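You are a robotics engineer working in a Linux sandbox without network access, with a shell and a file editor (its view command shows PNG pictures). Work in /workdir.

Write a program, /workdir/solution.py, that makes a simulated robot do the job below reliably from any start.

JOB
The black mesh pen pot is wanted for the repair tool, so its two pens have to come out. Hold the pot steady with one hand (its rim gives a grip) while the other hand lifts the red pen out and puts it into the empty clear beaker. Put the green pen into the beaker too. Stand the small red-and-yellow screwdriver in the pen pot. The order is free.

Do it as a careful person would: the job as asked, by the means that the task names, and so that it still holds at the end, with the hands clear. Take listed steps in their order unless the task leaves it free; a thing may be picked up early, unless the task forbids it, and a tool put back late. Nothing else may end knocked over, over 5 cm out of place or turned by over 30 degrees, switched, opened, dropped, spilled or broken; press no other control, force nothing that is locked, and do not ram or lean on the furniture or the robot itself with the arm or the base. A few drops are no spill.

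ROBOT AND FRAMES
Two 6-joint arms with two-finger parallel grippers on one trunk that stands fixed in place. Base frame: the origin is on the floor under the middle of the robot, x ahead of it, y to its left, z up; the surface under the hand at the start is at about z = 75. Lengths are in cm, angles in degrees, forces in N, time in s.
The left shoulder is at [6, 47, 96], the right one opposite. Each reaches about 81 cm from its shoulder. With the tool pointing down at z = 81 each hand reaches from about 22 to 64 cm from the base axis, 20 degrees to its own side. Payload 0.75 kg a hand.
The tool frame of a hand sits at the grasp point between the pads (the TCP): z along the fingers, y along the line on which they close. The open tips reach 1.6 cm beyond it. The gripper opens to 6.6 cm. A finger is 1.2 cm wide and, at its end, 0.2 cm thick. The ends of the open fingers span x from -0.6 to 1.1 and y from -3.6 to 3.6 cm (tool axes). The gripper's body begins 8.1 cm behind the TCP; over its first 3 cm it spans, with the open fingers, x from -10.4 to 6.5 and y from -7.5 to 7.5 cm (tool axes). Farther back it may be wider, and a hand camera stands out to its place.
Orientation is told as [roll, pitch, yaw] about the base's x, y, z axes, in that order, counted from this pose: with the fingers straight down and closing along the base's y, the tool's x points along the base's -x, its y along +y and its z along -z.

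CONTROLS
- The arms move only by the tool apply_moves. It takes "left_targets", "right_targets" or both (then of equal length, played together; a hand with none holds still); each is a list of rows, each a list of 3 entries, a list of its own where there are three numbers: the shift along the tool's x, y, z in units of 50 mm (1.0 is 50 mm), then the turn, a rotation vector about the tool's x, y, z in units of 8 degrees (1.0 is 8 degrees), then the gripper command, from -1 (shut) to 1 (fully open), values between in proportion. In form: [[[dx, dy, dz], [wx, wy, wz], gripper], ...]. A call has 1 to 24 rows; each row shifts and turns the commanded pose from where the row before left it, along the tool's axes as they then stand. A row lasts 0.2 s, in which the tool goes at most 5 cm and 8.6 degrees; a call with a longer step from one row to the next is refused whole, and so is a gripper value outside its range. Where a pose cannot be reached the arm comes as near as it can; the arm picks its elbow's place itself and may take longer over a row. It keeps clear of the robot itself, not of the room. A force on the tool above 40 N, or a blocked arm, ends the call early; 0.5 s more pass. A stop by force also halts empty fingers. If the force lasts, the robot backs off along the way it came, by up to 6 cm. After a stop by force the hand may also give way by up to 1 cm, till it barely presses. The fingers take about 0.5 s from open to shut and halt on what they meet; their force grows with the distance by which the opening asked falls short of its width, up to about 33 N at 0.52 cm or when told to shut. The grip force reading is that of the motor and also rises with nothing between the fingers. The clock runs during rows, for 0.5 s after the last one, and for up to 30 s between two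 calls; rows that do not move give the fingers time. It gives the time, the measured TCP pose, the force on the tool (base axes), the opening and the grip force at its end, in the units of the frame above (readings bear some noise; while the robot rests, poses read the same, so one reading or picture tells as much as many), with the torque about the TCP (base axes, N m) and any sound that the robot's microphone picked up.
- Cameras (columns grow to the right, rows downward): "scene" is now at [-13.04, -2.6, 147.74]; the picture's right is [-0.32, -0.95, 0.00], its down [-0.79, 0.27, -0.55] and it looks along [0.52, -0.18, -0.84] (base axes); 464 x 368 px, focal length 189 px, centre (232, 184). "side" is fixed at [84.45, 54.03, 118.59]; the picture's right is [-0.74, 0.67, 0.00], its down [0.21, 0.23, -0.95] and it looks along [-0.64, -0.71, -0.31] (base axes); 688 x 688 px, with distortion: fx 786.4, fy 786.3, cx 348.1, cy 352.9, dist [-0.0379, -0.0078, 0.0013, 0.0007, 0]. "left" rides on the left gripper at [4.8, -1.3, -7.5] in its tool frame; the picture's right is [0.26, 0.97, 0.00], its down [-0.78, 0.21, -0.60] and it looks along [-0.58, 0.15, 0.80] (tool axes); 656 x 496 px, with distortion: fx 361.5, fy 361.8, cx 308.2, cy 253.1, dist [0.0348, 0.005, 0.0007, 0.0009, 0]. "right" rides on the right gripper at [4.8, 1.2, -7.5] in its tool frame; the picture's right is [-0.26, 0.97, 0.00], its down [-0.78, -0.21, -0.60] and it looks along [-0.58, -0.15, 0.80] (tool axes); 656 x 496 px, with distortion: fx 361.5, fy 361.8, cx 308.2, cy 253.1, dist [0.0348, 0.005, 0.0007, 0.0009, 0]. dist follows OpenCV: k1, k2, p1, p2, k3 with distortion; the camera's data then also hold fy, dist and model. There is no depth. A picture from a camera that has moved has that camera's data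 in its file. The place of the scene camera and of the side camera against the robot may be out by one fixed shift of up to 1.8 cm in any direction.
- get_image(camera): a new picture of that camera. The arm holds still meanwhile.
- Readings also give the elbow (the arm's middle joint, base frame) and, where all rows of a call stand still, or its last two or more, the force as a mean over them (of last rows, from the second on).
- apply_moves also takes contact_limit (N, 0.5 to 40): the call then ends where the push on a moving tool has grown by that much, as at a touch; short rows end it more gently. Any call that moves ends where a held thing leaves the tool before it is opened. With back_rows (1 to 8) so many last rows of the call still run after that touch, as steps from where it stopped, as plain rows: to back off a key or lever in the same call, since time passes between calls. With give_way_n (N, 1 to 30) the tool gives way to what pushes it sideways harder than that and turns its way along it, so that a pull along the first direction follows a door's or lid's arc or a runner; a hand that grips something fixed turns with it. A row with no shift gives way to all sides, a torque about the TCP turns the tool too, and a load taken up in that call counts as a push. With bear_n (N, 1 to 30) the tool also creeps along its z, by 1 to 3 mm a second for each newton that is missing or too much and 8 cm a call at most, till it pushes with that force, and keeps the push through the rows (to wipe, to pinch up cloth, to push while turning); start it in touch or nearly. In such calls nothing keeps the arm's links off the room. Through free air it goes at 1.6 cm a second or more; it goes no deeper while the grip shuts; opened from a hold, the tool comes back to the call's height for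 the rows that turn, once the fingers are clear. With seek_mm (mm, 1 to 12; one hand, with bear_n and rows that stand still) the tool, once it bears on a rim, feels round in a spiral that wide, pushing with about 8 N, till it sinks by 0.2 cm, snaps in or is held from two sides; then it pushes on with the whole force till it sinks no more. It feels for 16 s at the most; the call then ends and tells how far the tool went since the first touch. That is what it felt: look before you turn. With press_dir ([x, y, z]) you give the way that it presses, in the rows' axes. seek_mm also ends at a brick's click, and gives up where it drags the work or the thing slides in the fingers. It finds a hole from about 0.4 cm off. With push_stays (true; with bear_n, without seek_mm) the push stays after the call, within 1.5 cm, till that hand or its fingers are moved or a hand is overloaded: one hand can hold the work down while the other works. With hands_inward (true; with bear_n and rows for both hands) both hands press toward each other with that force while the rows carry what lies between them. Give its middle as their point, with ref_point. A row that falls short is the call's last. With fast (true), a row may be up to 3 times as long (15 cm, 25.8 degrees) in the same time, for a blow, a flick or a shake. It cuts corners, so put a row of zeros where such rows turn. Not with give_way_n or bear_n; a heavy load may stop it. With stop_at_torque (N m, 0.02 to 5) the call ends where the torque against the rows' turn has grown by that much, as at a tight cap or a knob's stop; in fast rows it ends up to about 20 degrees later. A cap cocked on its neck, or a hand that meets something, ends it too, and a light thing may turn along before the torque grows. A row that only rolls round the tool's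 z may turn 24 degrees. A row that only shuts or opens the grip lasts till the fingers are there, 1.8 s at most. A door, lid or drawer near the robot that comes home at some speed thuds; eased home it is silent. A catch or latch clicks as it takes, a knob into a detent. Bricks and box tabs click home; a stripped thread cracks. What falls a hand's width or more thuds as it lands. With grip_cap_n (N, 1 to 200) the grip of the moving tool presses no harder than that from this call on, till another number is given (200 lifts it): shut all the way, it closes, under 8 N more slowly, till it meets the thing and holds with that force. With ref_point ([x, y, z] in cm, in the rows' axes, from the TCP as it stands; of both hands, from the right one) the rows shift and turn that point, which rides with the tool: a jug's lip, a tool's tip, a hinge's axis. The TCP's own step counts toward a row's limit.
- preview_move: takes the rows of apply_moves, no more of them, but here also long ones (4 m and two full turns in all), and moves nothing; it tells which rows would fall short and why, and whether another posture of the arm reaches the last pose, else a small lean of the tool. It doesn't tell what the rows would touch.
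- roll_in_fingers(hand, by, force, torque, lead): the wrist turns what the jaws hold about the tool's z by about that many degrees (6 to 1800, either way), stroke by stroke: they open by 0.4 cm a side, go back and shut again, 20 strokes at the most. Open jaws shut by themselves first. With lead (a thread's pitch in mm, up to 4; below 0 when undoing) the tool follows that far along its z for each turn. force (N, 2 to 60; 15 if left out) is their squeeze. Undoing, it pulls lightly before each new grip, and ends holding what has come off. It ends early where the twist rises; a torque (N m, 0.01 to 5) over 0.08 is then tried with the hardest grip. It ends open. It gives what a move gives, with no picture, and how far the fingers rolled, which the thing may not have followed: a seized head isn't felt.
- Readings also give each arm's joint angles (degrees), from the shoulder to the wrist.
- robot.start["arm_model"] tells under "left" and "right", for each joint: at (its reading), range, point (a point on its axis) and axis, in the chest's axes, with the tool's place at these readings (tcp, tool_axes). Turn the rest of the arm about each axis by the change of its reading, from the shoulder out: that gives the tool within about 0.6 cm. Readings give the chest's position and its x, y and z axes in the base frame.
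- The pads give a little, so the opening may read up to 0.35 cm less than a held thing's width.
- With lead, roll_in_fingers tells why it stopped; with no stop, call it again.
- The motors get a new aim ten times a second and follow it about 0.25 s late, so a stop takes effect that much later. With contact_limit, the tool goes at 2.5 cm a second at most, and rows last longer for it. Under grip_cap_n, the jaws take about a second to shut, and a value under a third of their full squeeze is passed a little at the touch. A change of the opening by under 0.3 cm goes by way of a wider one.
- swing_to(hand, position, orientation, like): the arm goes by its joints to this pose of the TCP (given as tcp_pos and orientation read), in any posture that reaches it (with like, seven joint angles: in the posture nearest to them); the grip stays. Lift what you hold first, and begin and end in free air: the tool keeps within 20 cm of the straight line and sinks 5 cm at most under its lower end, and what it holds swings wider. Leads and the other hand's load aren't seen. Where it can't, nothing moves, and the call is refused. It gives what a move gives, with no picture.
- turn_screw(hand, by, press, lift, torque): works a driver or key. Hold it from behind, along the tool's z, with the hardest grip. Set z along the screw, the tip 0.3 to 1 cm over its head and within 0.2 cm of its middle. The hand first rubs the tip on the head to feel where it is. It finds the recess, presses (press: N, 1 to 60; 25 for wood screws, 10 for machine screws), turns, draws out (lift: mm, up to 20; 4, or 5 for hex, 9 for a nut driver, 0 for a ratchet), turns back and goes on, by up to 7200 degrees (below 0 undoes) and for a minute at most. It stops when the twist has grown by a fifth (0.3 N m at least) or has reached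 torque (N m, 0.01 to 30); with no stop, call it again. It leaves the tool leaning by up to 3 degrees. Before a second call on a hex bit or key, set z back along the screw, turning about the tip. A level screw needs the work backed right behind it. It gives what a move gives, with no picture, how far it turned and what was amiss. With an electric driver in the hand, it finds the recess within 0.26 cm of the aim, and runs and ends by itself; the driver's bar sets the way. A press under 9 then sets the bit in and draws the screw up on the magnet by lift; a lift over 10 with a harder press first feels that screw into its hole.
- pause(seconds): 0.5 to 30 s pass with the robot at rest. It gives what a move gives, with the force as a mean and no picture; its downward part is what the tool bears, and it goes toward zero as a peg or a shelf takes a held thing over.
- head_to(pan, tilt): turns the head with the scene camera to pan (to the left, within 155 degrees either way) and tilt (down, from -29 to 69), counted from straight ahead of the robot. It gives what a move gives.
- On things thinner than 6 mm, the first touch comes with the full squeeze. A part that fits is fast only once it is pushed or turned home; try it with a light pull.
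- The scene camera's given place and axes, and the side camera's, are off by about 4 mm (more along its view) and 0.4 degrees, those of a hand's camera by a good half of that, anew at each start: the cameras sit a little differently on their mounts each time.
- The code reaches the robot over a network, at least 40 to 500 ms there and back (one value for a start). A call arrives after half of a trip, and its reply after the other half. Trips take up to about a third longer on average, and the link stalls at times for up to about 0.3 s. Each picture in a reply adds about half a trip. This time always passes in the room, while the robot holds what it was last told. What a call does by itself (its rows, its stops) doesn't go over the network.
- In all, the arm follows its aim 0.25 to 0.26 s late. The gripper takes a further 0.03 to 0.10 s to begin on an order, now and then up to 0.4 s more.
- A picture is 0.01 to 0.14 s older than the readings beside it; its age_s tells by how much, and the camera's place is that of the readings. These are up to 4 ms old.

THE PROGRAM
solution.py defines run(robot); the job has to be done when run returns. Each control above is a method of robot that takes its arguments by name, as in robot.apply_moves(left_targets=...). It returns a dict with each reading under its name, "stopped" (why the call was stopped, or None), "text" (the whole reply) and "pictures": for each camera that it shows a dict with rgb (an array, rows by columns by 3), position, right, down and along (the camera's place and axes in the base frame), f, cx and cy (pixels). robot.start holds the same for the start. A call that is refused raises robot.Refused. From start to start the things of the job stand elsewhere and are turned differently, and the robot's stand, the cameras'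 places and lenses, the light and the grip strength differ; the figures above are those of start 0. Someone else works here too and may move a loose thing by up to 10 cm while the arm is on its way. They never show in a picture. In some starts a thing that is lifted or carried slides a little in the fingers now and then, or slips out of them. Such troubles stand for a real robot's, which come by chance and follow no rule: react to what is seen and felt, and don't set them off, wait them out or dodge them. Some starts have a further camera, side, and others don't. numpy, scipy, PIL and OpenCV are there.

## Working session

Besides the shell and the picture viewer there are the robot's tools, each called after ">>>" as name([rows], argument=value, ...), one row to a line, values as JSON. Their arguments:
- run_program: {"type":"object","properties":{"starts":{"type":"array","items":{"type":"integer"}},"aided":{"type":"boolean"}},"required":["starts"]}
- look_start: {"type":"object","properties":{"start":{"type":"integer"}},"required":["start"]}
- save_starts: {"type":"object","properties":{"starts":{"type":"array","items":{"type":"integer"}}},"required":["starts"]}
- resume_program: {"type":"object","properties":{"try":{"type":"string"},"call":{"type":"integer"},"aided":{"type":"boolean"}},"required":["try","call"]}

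Start 0 reads:
t: 0.0
left_tcp_pos: [27.03, 10.55, 107.92]
left_orientation: [0.6, 0.4, 0.0]
left_ft_force: [-0.4, 0.0, 0.3]
left_moment: [0.02, 0.01, -0.03]
left_finger_gap: 6.59
left_grasp_force: 0.0
left_joint angles: [60.0, 13.2, 0.0, 69.2, 0.1, 98.4, 59.9]
left_elbow: [12.31, 36.12, 123.92]
right_tcp_pos: [26.99, -10.72, 109.88]
right_orientation: [-0.6, 0.4, 0.1]
right_ft_force: [0.6, -0.3, 0.3]
right_moment: [0.0, -0.05, -0.02]
right_finger_gap: 6.59
right_grasp_force: 0.0
right_joint angles: [59.9, 13.4, 0.0, 64.9, 0.1, 102.4, 59.8]
right_elbow: [12.39, -35.99, 123.79]
chest position: [0.02, -0.01, 95.99]
chest axes: [[1.0, 0.0, 0.0], [0.0, 1.0, 0.0], [0.0, 0.0, 1.0]]
head pan, tilt: [-18.7, 56.7]
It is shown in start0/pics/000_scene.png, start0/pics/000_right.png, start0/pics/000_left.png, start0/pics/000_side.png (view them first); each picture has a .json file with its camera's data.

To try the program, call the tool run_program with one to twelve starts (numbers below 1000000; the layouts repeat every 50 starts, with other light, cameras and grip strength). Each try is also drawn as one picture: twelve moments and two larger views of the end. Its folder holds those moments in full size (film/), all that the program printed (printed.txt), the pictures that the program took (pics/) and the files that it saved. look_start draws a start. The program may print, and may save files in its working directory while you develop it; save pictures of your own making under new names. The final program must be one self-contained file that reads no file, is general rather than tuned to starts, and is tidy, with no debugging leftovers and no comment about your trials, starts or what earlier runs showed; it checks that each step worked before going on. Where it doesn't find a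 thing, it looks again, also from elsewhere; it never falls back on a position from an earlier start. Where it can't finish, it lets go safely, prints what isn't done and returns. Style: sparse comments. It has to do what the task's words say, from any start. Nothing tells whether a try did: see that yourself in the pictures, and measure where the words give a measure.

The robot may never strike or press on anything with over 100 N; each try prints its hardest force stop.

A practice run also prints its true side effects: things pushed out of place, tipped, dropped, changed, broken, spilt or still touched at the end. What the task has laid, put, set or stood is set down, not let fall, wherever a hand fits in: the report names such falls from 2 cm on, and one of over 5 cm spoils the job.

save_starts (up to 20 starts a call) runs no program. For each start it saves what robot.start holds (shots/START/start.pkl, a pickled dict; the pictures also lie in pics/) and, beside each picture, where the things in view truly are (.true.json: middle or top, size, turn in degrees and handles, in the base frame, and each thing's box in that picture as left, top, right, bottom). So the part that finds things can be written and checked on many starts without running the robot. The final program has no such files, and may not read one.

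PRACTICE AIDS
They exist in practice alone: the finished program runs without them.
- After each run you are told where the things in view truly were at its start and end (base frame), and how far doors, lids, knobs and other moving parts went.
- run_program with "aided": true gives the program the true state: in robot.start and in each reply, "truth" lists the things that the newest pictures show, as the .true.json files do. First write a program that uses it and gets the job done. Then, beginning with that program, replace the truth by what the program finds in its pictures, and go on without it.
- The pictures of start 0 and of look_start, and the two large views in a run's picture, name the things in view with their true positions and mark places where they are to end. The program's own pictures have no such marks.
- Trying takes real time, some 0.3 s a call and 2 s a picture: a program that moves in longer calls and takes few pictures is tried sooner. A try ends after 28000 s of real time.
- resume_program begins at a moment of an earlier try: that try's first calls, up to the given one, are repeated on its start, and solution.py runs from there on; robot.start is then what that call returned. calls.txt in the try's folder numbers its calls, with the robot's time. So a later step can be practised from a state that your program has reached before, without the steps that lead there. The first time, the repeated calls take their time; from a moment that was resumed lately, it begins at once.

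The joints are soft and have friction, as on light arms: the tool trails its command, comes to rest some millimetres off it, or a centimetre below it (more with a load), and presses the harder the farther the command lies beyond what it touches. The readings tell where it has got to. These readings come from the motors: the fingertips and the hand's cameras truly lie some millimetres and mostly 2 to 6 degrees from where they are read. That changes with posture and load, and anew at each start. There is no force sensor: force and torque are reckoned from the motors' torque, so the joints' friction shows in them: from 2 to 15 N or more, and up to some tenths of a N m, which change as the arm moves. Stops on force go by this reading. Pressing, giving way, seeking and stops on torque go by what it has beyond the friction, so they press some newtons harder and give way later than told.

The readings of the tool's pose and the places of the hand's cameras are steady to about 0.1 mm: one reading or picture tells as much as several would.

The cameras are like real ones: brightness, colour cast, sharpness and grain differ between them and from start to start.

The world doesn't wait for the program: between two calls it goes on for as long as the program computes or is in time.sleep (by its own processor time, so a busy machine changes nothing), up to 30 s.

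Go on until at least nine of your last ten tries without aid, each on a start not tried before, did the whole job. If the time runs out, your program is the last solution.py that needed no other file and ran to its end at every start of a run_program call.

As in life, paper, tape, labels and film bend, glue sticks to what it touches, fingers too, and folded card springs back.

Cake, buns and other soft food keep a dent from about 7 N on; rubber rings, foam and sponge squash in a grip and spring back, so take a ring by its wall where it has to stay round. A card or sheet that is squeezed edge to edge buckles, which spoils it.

```bash
cd /workdir && ls -laR . | head -50 && cat start0/pics/*.json && nproc && free -g && python3 -c "import cv2, scipy, numpy, sys; print(cv2.__version__, scipy.__version__, numpy.__version__, sys.version)"; pip list 2>/dev/null
```

```text
.:
total 16
drwxr-xr-x  4 agent agent 4096 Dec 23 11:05 .
drwxr-xr-x 22 root  root  4096 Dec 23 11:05 ..
drwxr-xr-x  2 agent agent 4096 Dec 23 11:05 pics
drwxr-xr-x  3 agent agent 4096 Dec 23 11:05 start0

./pics:
total 8
drwxr-xr-x 2 agent agent 4096 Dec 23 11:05 .
drwxr-xr-x 4 agent agent 4096 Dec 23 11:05 ..

./start0:
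total 12
drwxr-xr-x 3 agent agent 4096 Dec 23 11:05 .
drwxr-xr-x 4 agent agent 4096 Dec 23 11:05 ..
drwxr-xr-x 2 agent agent 4096 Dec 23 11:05 pics

./start0/pics:
total 1824
drwxr-xr-x 2 agent agent   4096 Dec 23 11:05 .
drwxr-xr-x 3 agent agent   4096 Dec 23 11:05 ..
-rw-r--r-- 1 agent agent    271 Jan  1  1970 000_left.json
-rw-r--r-- 1 agent agent 457247 Jan  1  1970 000_left.png
-rw-r--r-- 1 agent agent    273 Jan  1  1970 000_right.json
-rw-r--r-- 1 agent agent 462121 Jan  1  1970 000_right.png
-rw-r--r-- 1 agent agent    196 Jan  1  1970 000_scene.json
-rw-r--r-- 1 agent agent 246946 Jan  1  1970 000_scene.png
-rw-r--r-- 1 agent agent    275 Jan  1  1970 000_side.json
-rw-r--r-- 1 agent agent 668665 Jan  1  1970 000_side.png
{"position": [22.26, 9.13, 115.44], "right": [-0.2557, 0.9667, 0.0129], "down": [0.7809, 0.1986, 0.5922], "along": [0.5699, 0.1615, -0.8057], "f": 361.5, "cx": 308.2, "cy": 253.1, "fy": 361.8, "dist": [0.0348, 0.005, 0.0007, 0.0009, 0], "model": "radial", "age_s": 0.095}{"position": [22.25, -9.58, 117.35], "right": [0.2543, 0.967, -0.0108], "down": [0.7806, -0.1986, 0.5928], "along": [0.5711, -0.1592, -0.8054], "f": 361.5, "cx": 308.2, "cy": 253.1, "fy": 361.8, "dist": [0.0348, 0.005, 0.0007, 0.0009, 0], "model": "radial", "age_s": 0.094}{"position": [-13.04, -2.6, 147.74], "right": [-0.3214, -0.9469, 0.0], "down": [-0.7916, 0.2687, -0.5488], "along": [0.5197, -0.1764, -0.836], "f": 189.1, "cx": 232.0, "cy": 184.0, "age_s": 0.087}{"position": [84.45, 54.03, 118.59], "right": [-0.7418, 0.6706, 0.0], "down": [0.2061, 0.2279, -0.9516], "along": [-0.6382, -0.7059, -0.3073], "f": 786.4, "cx": 348.1, "cy": 352.9, "fy": 786.3, "dist": [-0.0379, -0.0078, 0.0013, 0.0007, 0], "model": "radial", "age_s": 0.107}2
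               total        used        free      shared  buff/cache   available
Mem:               3           0           3           0           0           3
Swap:              0           0           0
4.12.0 1.16.1 2.3.5 3.13.15 (main, Aug  5 2026, 12:25:43) [GCC 15.3.0]
```

View /workdir/start0/pics/000_scene.png

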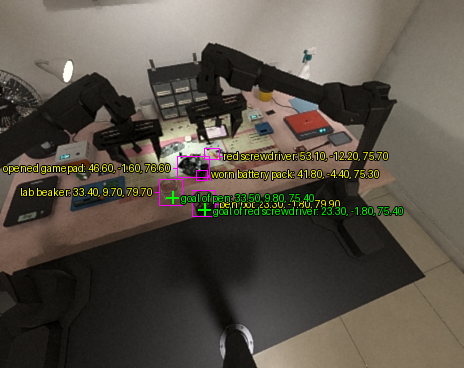

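View /workdir/start0/pics/000_right.png

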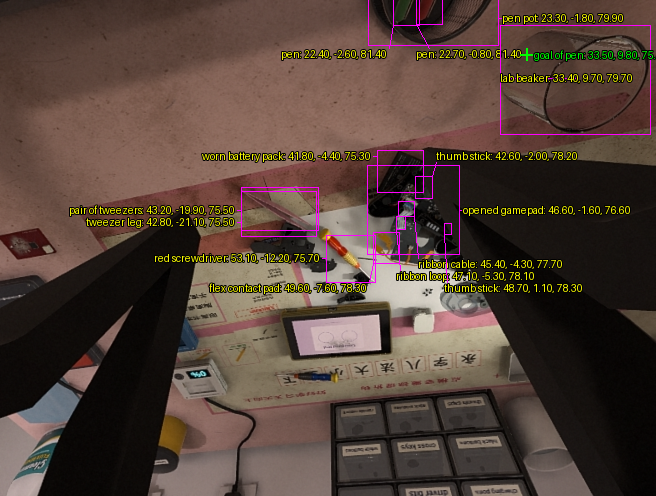

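View /workdir/start0/pics/000_left.png

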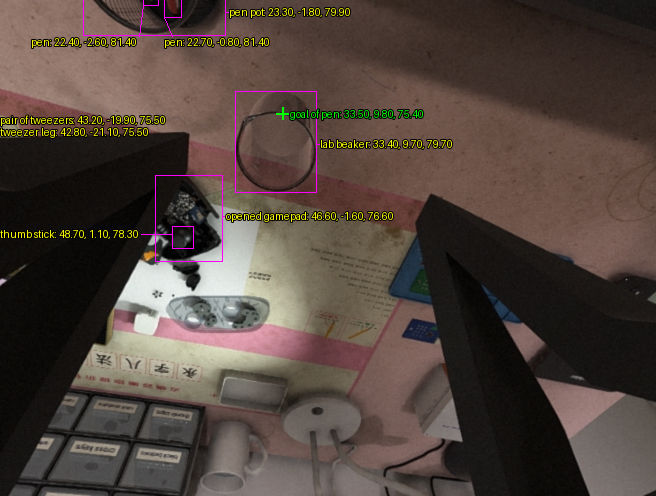

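View /workdir/start0/pics/000_side.png

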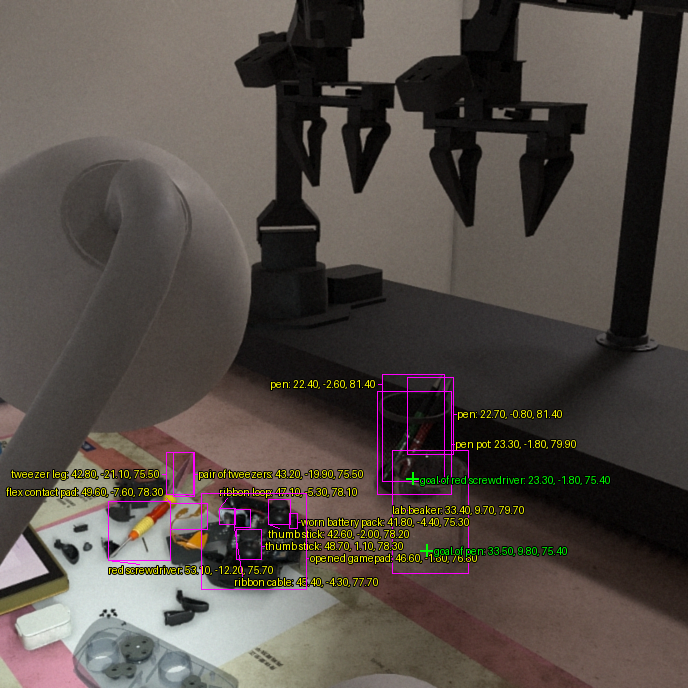

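>>> save_starts(starts=[0,1,2,3,4,5,6,7,8,9,10,11,12,13,14,15,16,17,18,19])

```text
shots/0: start.pkl, pics/000_scene.true.json, pics/000_right.true.json, pics/000_left.true.json, pics/000_side.true.json
shots/1: start.pkl, pics/000_scene.true.json, pics/000_right.true.json, pics/000_left.true.json, pics/000_side.true.json
shots/2: start.pkl, pics/000_scene.true.json, pics/000_right.true.json, pics/000_left.true.json, pics/000_side.true.json
shots/3: start.pkl, pics/000_scene.true.json, pics/000_right.true.json, pics/000_left.true.json, pics/000_side.true.json
shots/4: start.pkl, pics/000_scene.true.json, pics/000_right.true.json, pics/000_left.true.json, pics/000_side.true.json
shots/5: start.pkl, pics/000_scene.true.json, pics/000_right.true.json, pics/000_left.true.json, pics/000_side.true.json
shots/6: start.pkl, pics/000_scene.true.json, pics/000_right.true.json, pics/000_left.true.json, pics/000_side.true.json
shots/7: start.pkl, pics/000_scene.true.json, pics/000_right.true.json, pics/000_left.true.json, pics/000_side.true.json
shots/8: start.pkl, pics/000_scene.true.json, pics/000_right.true.json, pics/000_left.true.json, pics/000_side.true.json
shots/9: start.pkl, pics/000_scene.true.json, pics/000_right.true.json, pics/000_left.true.json, pics/000_side.true.json
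shots/10: start.pkl, pics/000_scene.true.json, pics/000_right.true.json, pics/000_left.true.json, pics/000_side.true.json
shots/11: start.pkl, pics/000_scene.true.json, pics/000_right.true.json, pics/000_left.true.json, pics/000_side.true.json
shots/12: start.pkl, pics/000_scene.true.json, pics/000_right.true.json, pics/000_left.true.json, pics/000_side.true.json
shots/13: start.pkl, pics/000_scene.true.json, pics/000_right.true.json, pics/000_left.true.json, pics/000_side.true.json
shots/14: start.pkl, pics/000_scene.true.json, pics/000_right.true.json, pics/000_left.true.json, pics/000_side.true.json
shots/15: start.pkl, pics/000_scene.true.json, pics/000_right.true.json, pics/000_left.true.json, pics/000_side.true.json
shots/16: start.pkl, pics/000_scene.true.json, pics/000_right.true.json, pics/000_left.true.json, pics/000_side.true.json
shots/17: start.pkl, pics/000_scene.true.json, pics/000_right.true.json, pics/000_left.true.json, pics/000_side.true.json
shots/18: start.pkl, pics/000_scene.true.json, pics/000_right.true.json, pics/000_left.true.json, pics/000_side.true.json
shots/19: start.pkl, pics/000_scene.true.json, pics/000_right.true.json, pics/000_left.true.json, pics/000_side.true.json
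```

```bash
cd /workdir && ls shots/0 shots/0/pics && cat shots/0/pics/000_right.true.json && python3 -c "
import pickle
d=pickle.load(open('shots/0/start.pkl','rb'))
for k,v in d.items():
    if k=='pictures':
        for c,p in v.items():
            print(c,{a:(b if a!='rgb' else b.shape) for a,b in p.items()})
    else: print(k,':',v)
"
```

```text
shots/0:
pics
start.pkl

shots/0/pics:
000_left.json
000_left.png
000_left.true.json
000_right.json
000_right.png
000_right.true.json
000_scene.json
000_scene.png
000_scene.true.json
000_side.json
000_side.png
000_side.true.json
{"time_s": 0.0, "things": [{"name": "pen pot", "centre": [23.3, -1.8, 79.9], "size": [8.0, 8.0, 9.8], "yaw": 169.0, "tilt": 0, "foot_top_z": [75.0, 84.8], "box": [368, -13, 498, 45]}, {"name": "pen", "centre": [22.7, -0.8, 81.4], "size": [14.2, 1.2, 1.0], "yaw": 169.0, "tilt": 57, "foot_top_z": [75.2, 87.7], "box": [416, -12, 442, 24]}, {"name": "beaker", "top": [33.5, 9.8, 75.4], "size": [4.7, 4.7], "yaw": 55.0}, {"name": "pen", "centre": [22.4, -2.6, 81.4], "size": [14.2, 1.2, 1.0], "yaw": 166.0, "tilt": 57, "foot_top_z": [75.2, 87.7], "box": [393, -12, 419, 25]}, {"name": "red screwdriver", "centre": [53.1, -12.2, 75.7], "size": [10.7, 1.3, 1.4], "yaw": -151.0, "tilt": 1, "foot_top_z": [74.9, 76.4], "box": [326, 235, 375, 282]}, {"name": "pen pot", "top": [23.3, -1.8, 75.4], "size": [5.5, 5.5], "yaw": 169.0}, {"name": "lab beaker", "centre": [33.4, 9.7, 79.7], "size": [7.5, 7.1, 9.5], "yaw": 55.0, "tilt": 0, "foot_top_z": [75.0, 84.5], "box": [500, 25, 650, 134]}, {"name": "thumb stick", "centre": [42.6, -2.0, 78.2], "moves": "turns", "axis": [0.6, 0.8, 0.01], "pivot": [42.6, -2.1, 77.7], "now": -0.0, "shut_open": [0.0, 20.0], "box": [415, 176, 432, 198]}, {"name": "ribbon cable", "centre": [45.4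, -4.3, 77.7], "moves": "turns", "axis": [0.6, 0.8, 0.01], "pivot": [45.0, -3.8, 77.0], "now": 0.1, "shut_open": [0.0, 50.0], "box": [398, 201, 414, 216]}, {"name": "ribbon loop", "centre": [47.1, -5.3, 78.1], "moves": "turns", "axis": [-0.2, -0.98, -0.01], "pivot": [45.9, -5.2, 78.0], "now": -0.0, "shut_open": [0.0, 50.0], "box": [396, 216, 405, 229]}, {"name": "thumb stick", "centre": [48.7, 1.1, 78.3], "moves": "turns", "axis": [0.6, 0.8, 0.01], "pivot": [48.7, 1.1, 77.7], "now": -0.0, "shut_open": [0.0, 20.0], "box": [444, 223, 451, 234]}, {"name": "worn battery pack", "centre": [41.8, -4.4, 75.3], "size": [5.3, 3.5, 0.7], "yaw": -34.0, "tilt": 0, "foot_top_z": [75.0, 75.7], "box": [377, 150, 423, 192]}, {"name": "pair of tweezers", "centre": [43.2, -19.9, 75.5], "size": [11.4, 0.3, 1.0], "yaw": -134.0, "tilt": 0, "foot_top_z": [75.0, 76.0], "box": [241, 187, 318, 230]}, {"name": "opened gamepad", "centre": [46.6, -1.6, 76.6], "size": [14.7, 12.1, 3.1], "yaw": -90.0, "tilt": 0, "foot_top_z": [74.9, 78.2], "box": [367, 165, 459, 254]}, {"name": "flex contact pad", "centre": [49.6, -7.6, 78.3], "moves": "turns", "axis": [0.86, -0.51, 0.0], "pivot": [52.6, -6.2, 78.3], "now": 1.5, "shut_open": [0.0, 50.0], "box": [373, 232, 399, 263]}, {"name": "tweezer leg", "centre": [42.8, -21.1, 75.5], "moves": "turns", "axis": [0.0, 0.0, 1.0], "pivot": [39.3, -24.0, 75.5], "now": -0.0, "shut_open": [0.0, 4.0], "box": [241, 191, 316, 236]}]}stopped : None
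text : t: 0.0
left_tcp_pos: [27.03, 10.55, 107.92]
left_orientation: [0.6, 0.4, 0.0]
left_ft_force: [-0.4, 0.0, 0.3]
left_moment: [0.02, 0.01, -0.03]
left_finger_gap: 6.59
left_grasp_force: 0.0
left_joint angles: [60.0, 13.2, 0.0, 69.2, 0.1, 98.4, 59.9]
left_elbow: [12.31, 36.12, 123.92]
right_tcp_pos: [26.99, -10.72, 109.88]
right_orientation: [-0.6, 0.4, 0.1]
right_ft_force: [0.6, -0.3, 0.3]
right_moment: [0.0, -0.05, -0.02]
right_finger_gap: 6.59
right_grasp_force: 0.0
right_joint angles: [59.9, 13.4, 0.0, 64.9, 0.1, 102.4, 59.8]
right_elbow: [12.39, -35.99, 123.79]
chest position: [0.02, -0.01, 95.99]
chest axes: [[1.0, 0.0, 0.0], [0.0, 1.0, 0.0], [0.0, 0.0, 1.0]]
head pan, tilt: [-18.7, 56.7]
t : 0.0
left_tcp_pos : [27.03, 10.55, 107.92]
left_orientation : [0.6, 0.4, 0.0]
left_ft_force : [-0.4, 0.0, 0.3]
left_moment : [0.02, 0.01, -0.03]
left_finger_gap : 6.59
left_grasp_force : 0.0
left_joint angles : [60.0, 13.2, 0.0, 69.2, 0.1, 98.4, 59.9]
left_elbow : [12.31, 36.12, 123.92]
right_tcp_pos : [26.99, -10.72, 109.88]
right_orientation : [-0.6, 0.4, 0.1]
right_ft_force : [0.6, -0.3, 0.3]
right_moment : [0.0, -0.05, -0.02]
right_finger_gap : 6.59
right_grasp_force : 0.0
right_joint angles : [59.9, 13.4, 0.0, 64.9, 0.1, 102.4, 59.8]
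right_elbow : [12.39, -35.99, 123.79]
chest position : [0.02, -0.01, 95.99]
chest axes : [[1.0, 0.0, 0.0], [0.0, 1.0, 0.0], [0.0, 0.0, 1.0]]
head pan, tilt : [-18.7, 56.7]
scene {'position': array([-13.04,  -2.6 , 147.74]), 'right': array([-0.3214, -0.9469,  0.    ]), 'down': array([-0.7916,  0.2687, -0.5488]), 'along': array([ 0.5197, -0.1764, -0.836 ]), 'f': 189.1, 'cx': 232.0, 'cy': 184.0, 'age_s': 0.087, 'rgb': (368, 464, 3)}
right {'position': array([ 22.25,  -9.58, 117.35]), 'right': array([ 0.2543,  0.967 , -0.0108]), 'down': array([ 0.7806, -0.1986,  0.5928]), 'along': array([ 0.5711, -0.1592, -0.8054]), 'f': 361.5, 'cx': 308.2, 'cy': 253.1, 'fy': 361.8, 'dist': array([0.0348, 0.005 , 0.0007, 0.0009, 0.    ]), 'model': 'radial', 'age_s': 0.094, 'rgb': (496, 656, 3)}
left {'position': array([ 22.26,   9.13, 115.44]), 'right': array([-0.2557,  0.9667,  0.0129]), 'down': array([0.7809, 0.1986, 0.5922]), 'along': array([ 0.5699,  0.1615, -0.8057]), 'f': 361.5, 'cx': 308.2, 'cy': 253.1, 'fy': 361.8, 'dist': array([0.0348, 0.005 , 0.0007, 0.0009, 0.    ]), 'model': 'radial', 'age_s': 0.095, 'rgb': (496, 656, 3)}
side {'position': array([ 84.45,  54.03, 118.59]), 'right': array([-0.7418,  0.6706,  0.    ]), 'down': array([ 0.2061,  0.2279, -0.9516]), 'along': array([-0.6382, -0.7059, -0.3073]), 'f': 786.4, 'cx': 348.1, 'cy': 352.9, 'fy': 786.3, 'dist': array([-0.0379, -0.0078,  0.0013,  0.0007,  0.    ]), 'model': 'radial', 'age_s': 0.107, 'rgb': (688, 688, 3)}
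arm_model : {'left': {'at': [59.99, 13.16, 0.0, 69.18, 0.1, 98.44, 59.94], 'range': [[-175.0, 175.0], [-104.0, 70.0], [0.0, 0.0], [2.0, 178.0], [-175.0, 175.0], [-105.0, 126.0], [-175.0, 175.0]], 'point': [[6.0, 47.0, -4.81], [6.0, 47.0, 0.0], [6.0, 47.0, 0.0], [12.32, 36.07, 27.86], [22.23, 18.9, 30.53], [27.19, 10.32, 31.86], [27.1, 10.44, 21.39]], 'axis': [[0.0, 0.0, -1.0], [0.8659, 0.5002, 0.0], [0.0, 0.0, 0.0], [0.8659, 0.5002, 0.0], [-0.4957, 0.8582, -0.1334], [0.866, 0.5, -0.0017], [0.0082, -0.0109, 0.9999]], 'slides': [False, False, False, False, False, False, False], 'tcp': [27.03, 10.54, 11.89], 'tool_axes': [[-1.0, 0.0001, 0.0074], [0.0002, 0.9999, 0.0109], [-0.0074, 0.0109, -0.9999]]}, 'right': {'at': [59.94, 13.44, 0.0, 64.89, 0.07, 102.36, 59.79], 'range': [[-175.0, 175.0], [-104.0, 70.0], [0.0, 0.0], [2.0, 178.0], [-175.0, 175.0], [-105.0, 126.0], [-175.0, 175.0]], 'point': [[6.0, -47.0, -4.8], [6.0, -47.0, 0.0], [6.0, -47.0, 0.0], [12.39, -35.95, 27.8], [22.21, -19.0, 31.84], [27.11, -10.53, 33.86], [27.04, -10.63, 23.39]], 'axis': [[0.0, 0.0, 1.0], [-0.8655, 0.501, 0.0], [0.0, 0.0, 0.0], [-0.8655, 0.501, 0.0], [0.4906, 0.8476, 0.2023], [-0.8656, 0.5007, 0.0013], [-0.0071, -0.0097, -0.9999]], 'slides': [False, False, False, False, False, False, False], 'tcp': [26.98, -10.72, 13.89], 'tool_axes': [[-1.0, -0.002, 0.0063], [-0.0021, 1.0, -0.0097], [-0.0063, -0.0097, -0.9999]]}}
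```

>>> save_starts(starts=[20,21,22,23,24,25,26,27,28,29,30,31,32,33,34,35,36,37,38,39])

```text
shots/20: start.pkl, pics/000_scene.true.json, pics/000_right.true.json, pics/000_left.true.json, pics/000_side.true.json
shots/21: start.pkl, pics/000_scene.true.json, pics/000_right.true.json, pics/000_left.true.json, pics/000_side.true.json
shots/22: start.pkl, pics/000_scene.true.json, pics/000_right.true.json, pics/000_left.true.json, pics/000_side.true.json
shots/23: start.pkl, pics/000_scene.true.json, pics/000_right.true.json, pics/000_left.true.json, pics/000_side.true.json
shots/24: start.pkl, pics/000_scene.true.json, pics/000_right.true.json, pics/000_left.true.json, pics/000_side.true.json
shots/25: start.pkl, pics/000_scene.true.json, pics/000_right.true.json, pics/000_left.true.json, pics/000_side.true.json
shots/26: start.pkl, pics/000_scene.true.json, pics/000_right.true.json, pics/000_left.true.json, pics/000_side.true.json
shots/27: start.pkl, pics/000_scene.true.json, pics/000_right.true.json, pics/000_left.true.json, pics/000_side.true.json
shots/28: start.pkl, pics/000_scene.true.json, pics/000_right.true.json, pics/000_left.true.json, pics/000_side.true.json
shots/29: start.pkl, pics/000_scene.true.json, pics/000_right.true.json, pics/000_left.true.json, pics/000_side.true.json
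shots/30: start.pkl, pics/000_scene.true.json, pics/000_right.true.json, pics/000_left.true.json, pics/000_side.true.json
shots/31: start.pkl, pics/000_scene.true.json, pics/000_right.true.json, pics/000_left.true.json, pics/000_side.true.json
shots/32: start.pkl, pics/000_scene.true.json, pics/000_right.true.json, pics/000_left.true.json, pics/000_side.true.json
shots/33: start.pkl, pics/000_scene.true.json, pics/000_right.true.json, pics/000_left.true.json, pics/000_side.true.json
shots/34: start.pkl, pics/000_scene.true.json, pics/000_right.true.json, pics/000_left.true.json, pics/000_side.true.json
shots/35: start.pkl, pics/000_scene.true.json, pics/000_right.true.json, pics/000_left.true.json, pics/000_side.true.json
shots/36: start.pkl, pics/000_scene.true.json, pics/000_right.true.json, pics/000_left.true.json, pics/000_side.true.json
shots/37: start.pkl, pics/000_scene.true.json, pics/000_right.true.json, pics/000_left.true.json, pics/000_side.true.json
shots/38: start.pkl, pics/000_scene.true.json, pics/000_right.true.json, pics/000_left.true.json, pics/000_side.true.json
shots/39: start.pkl, pics/000_scene.true.json, pics/000_right.true.json, pics/000_left.true.json, pics/000_side.true.json
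```

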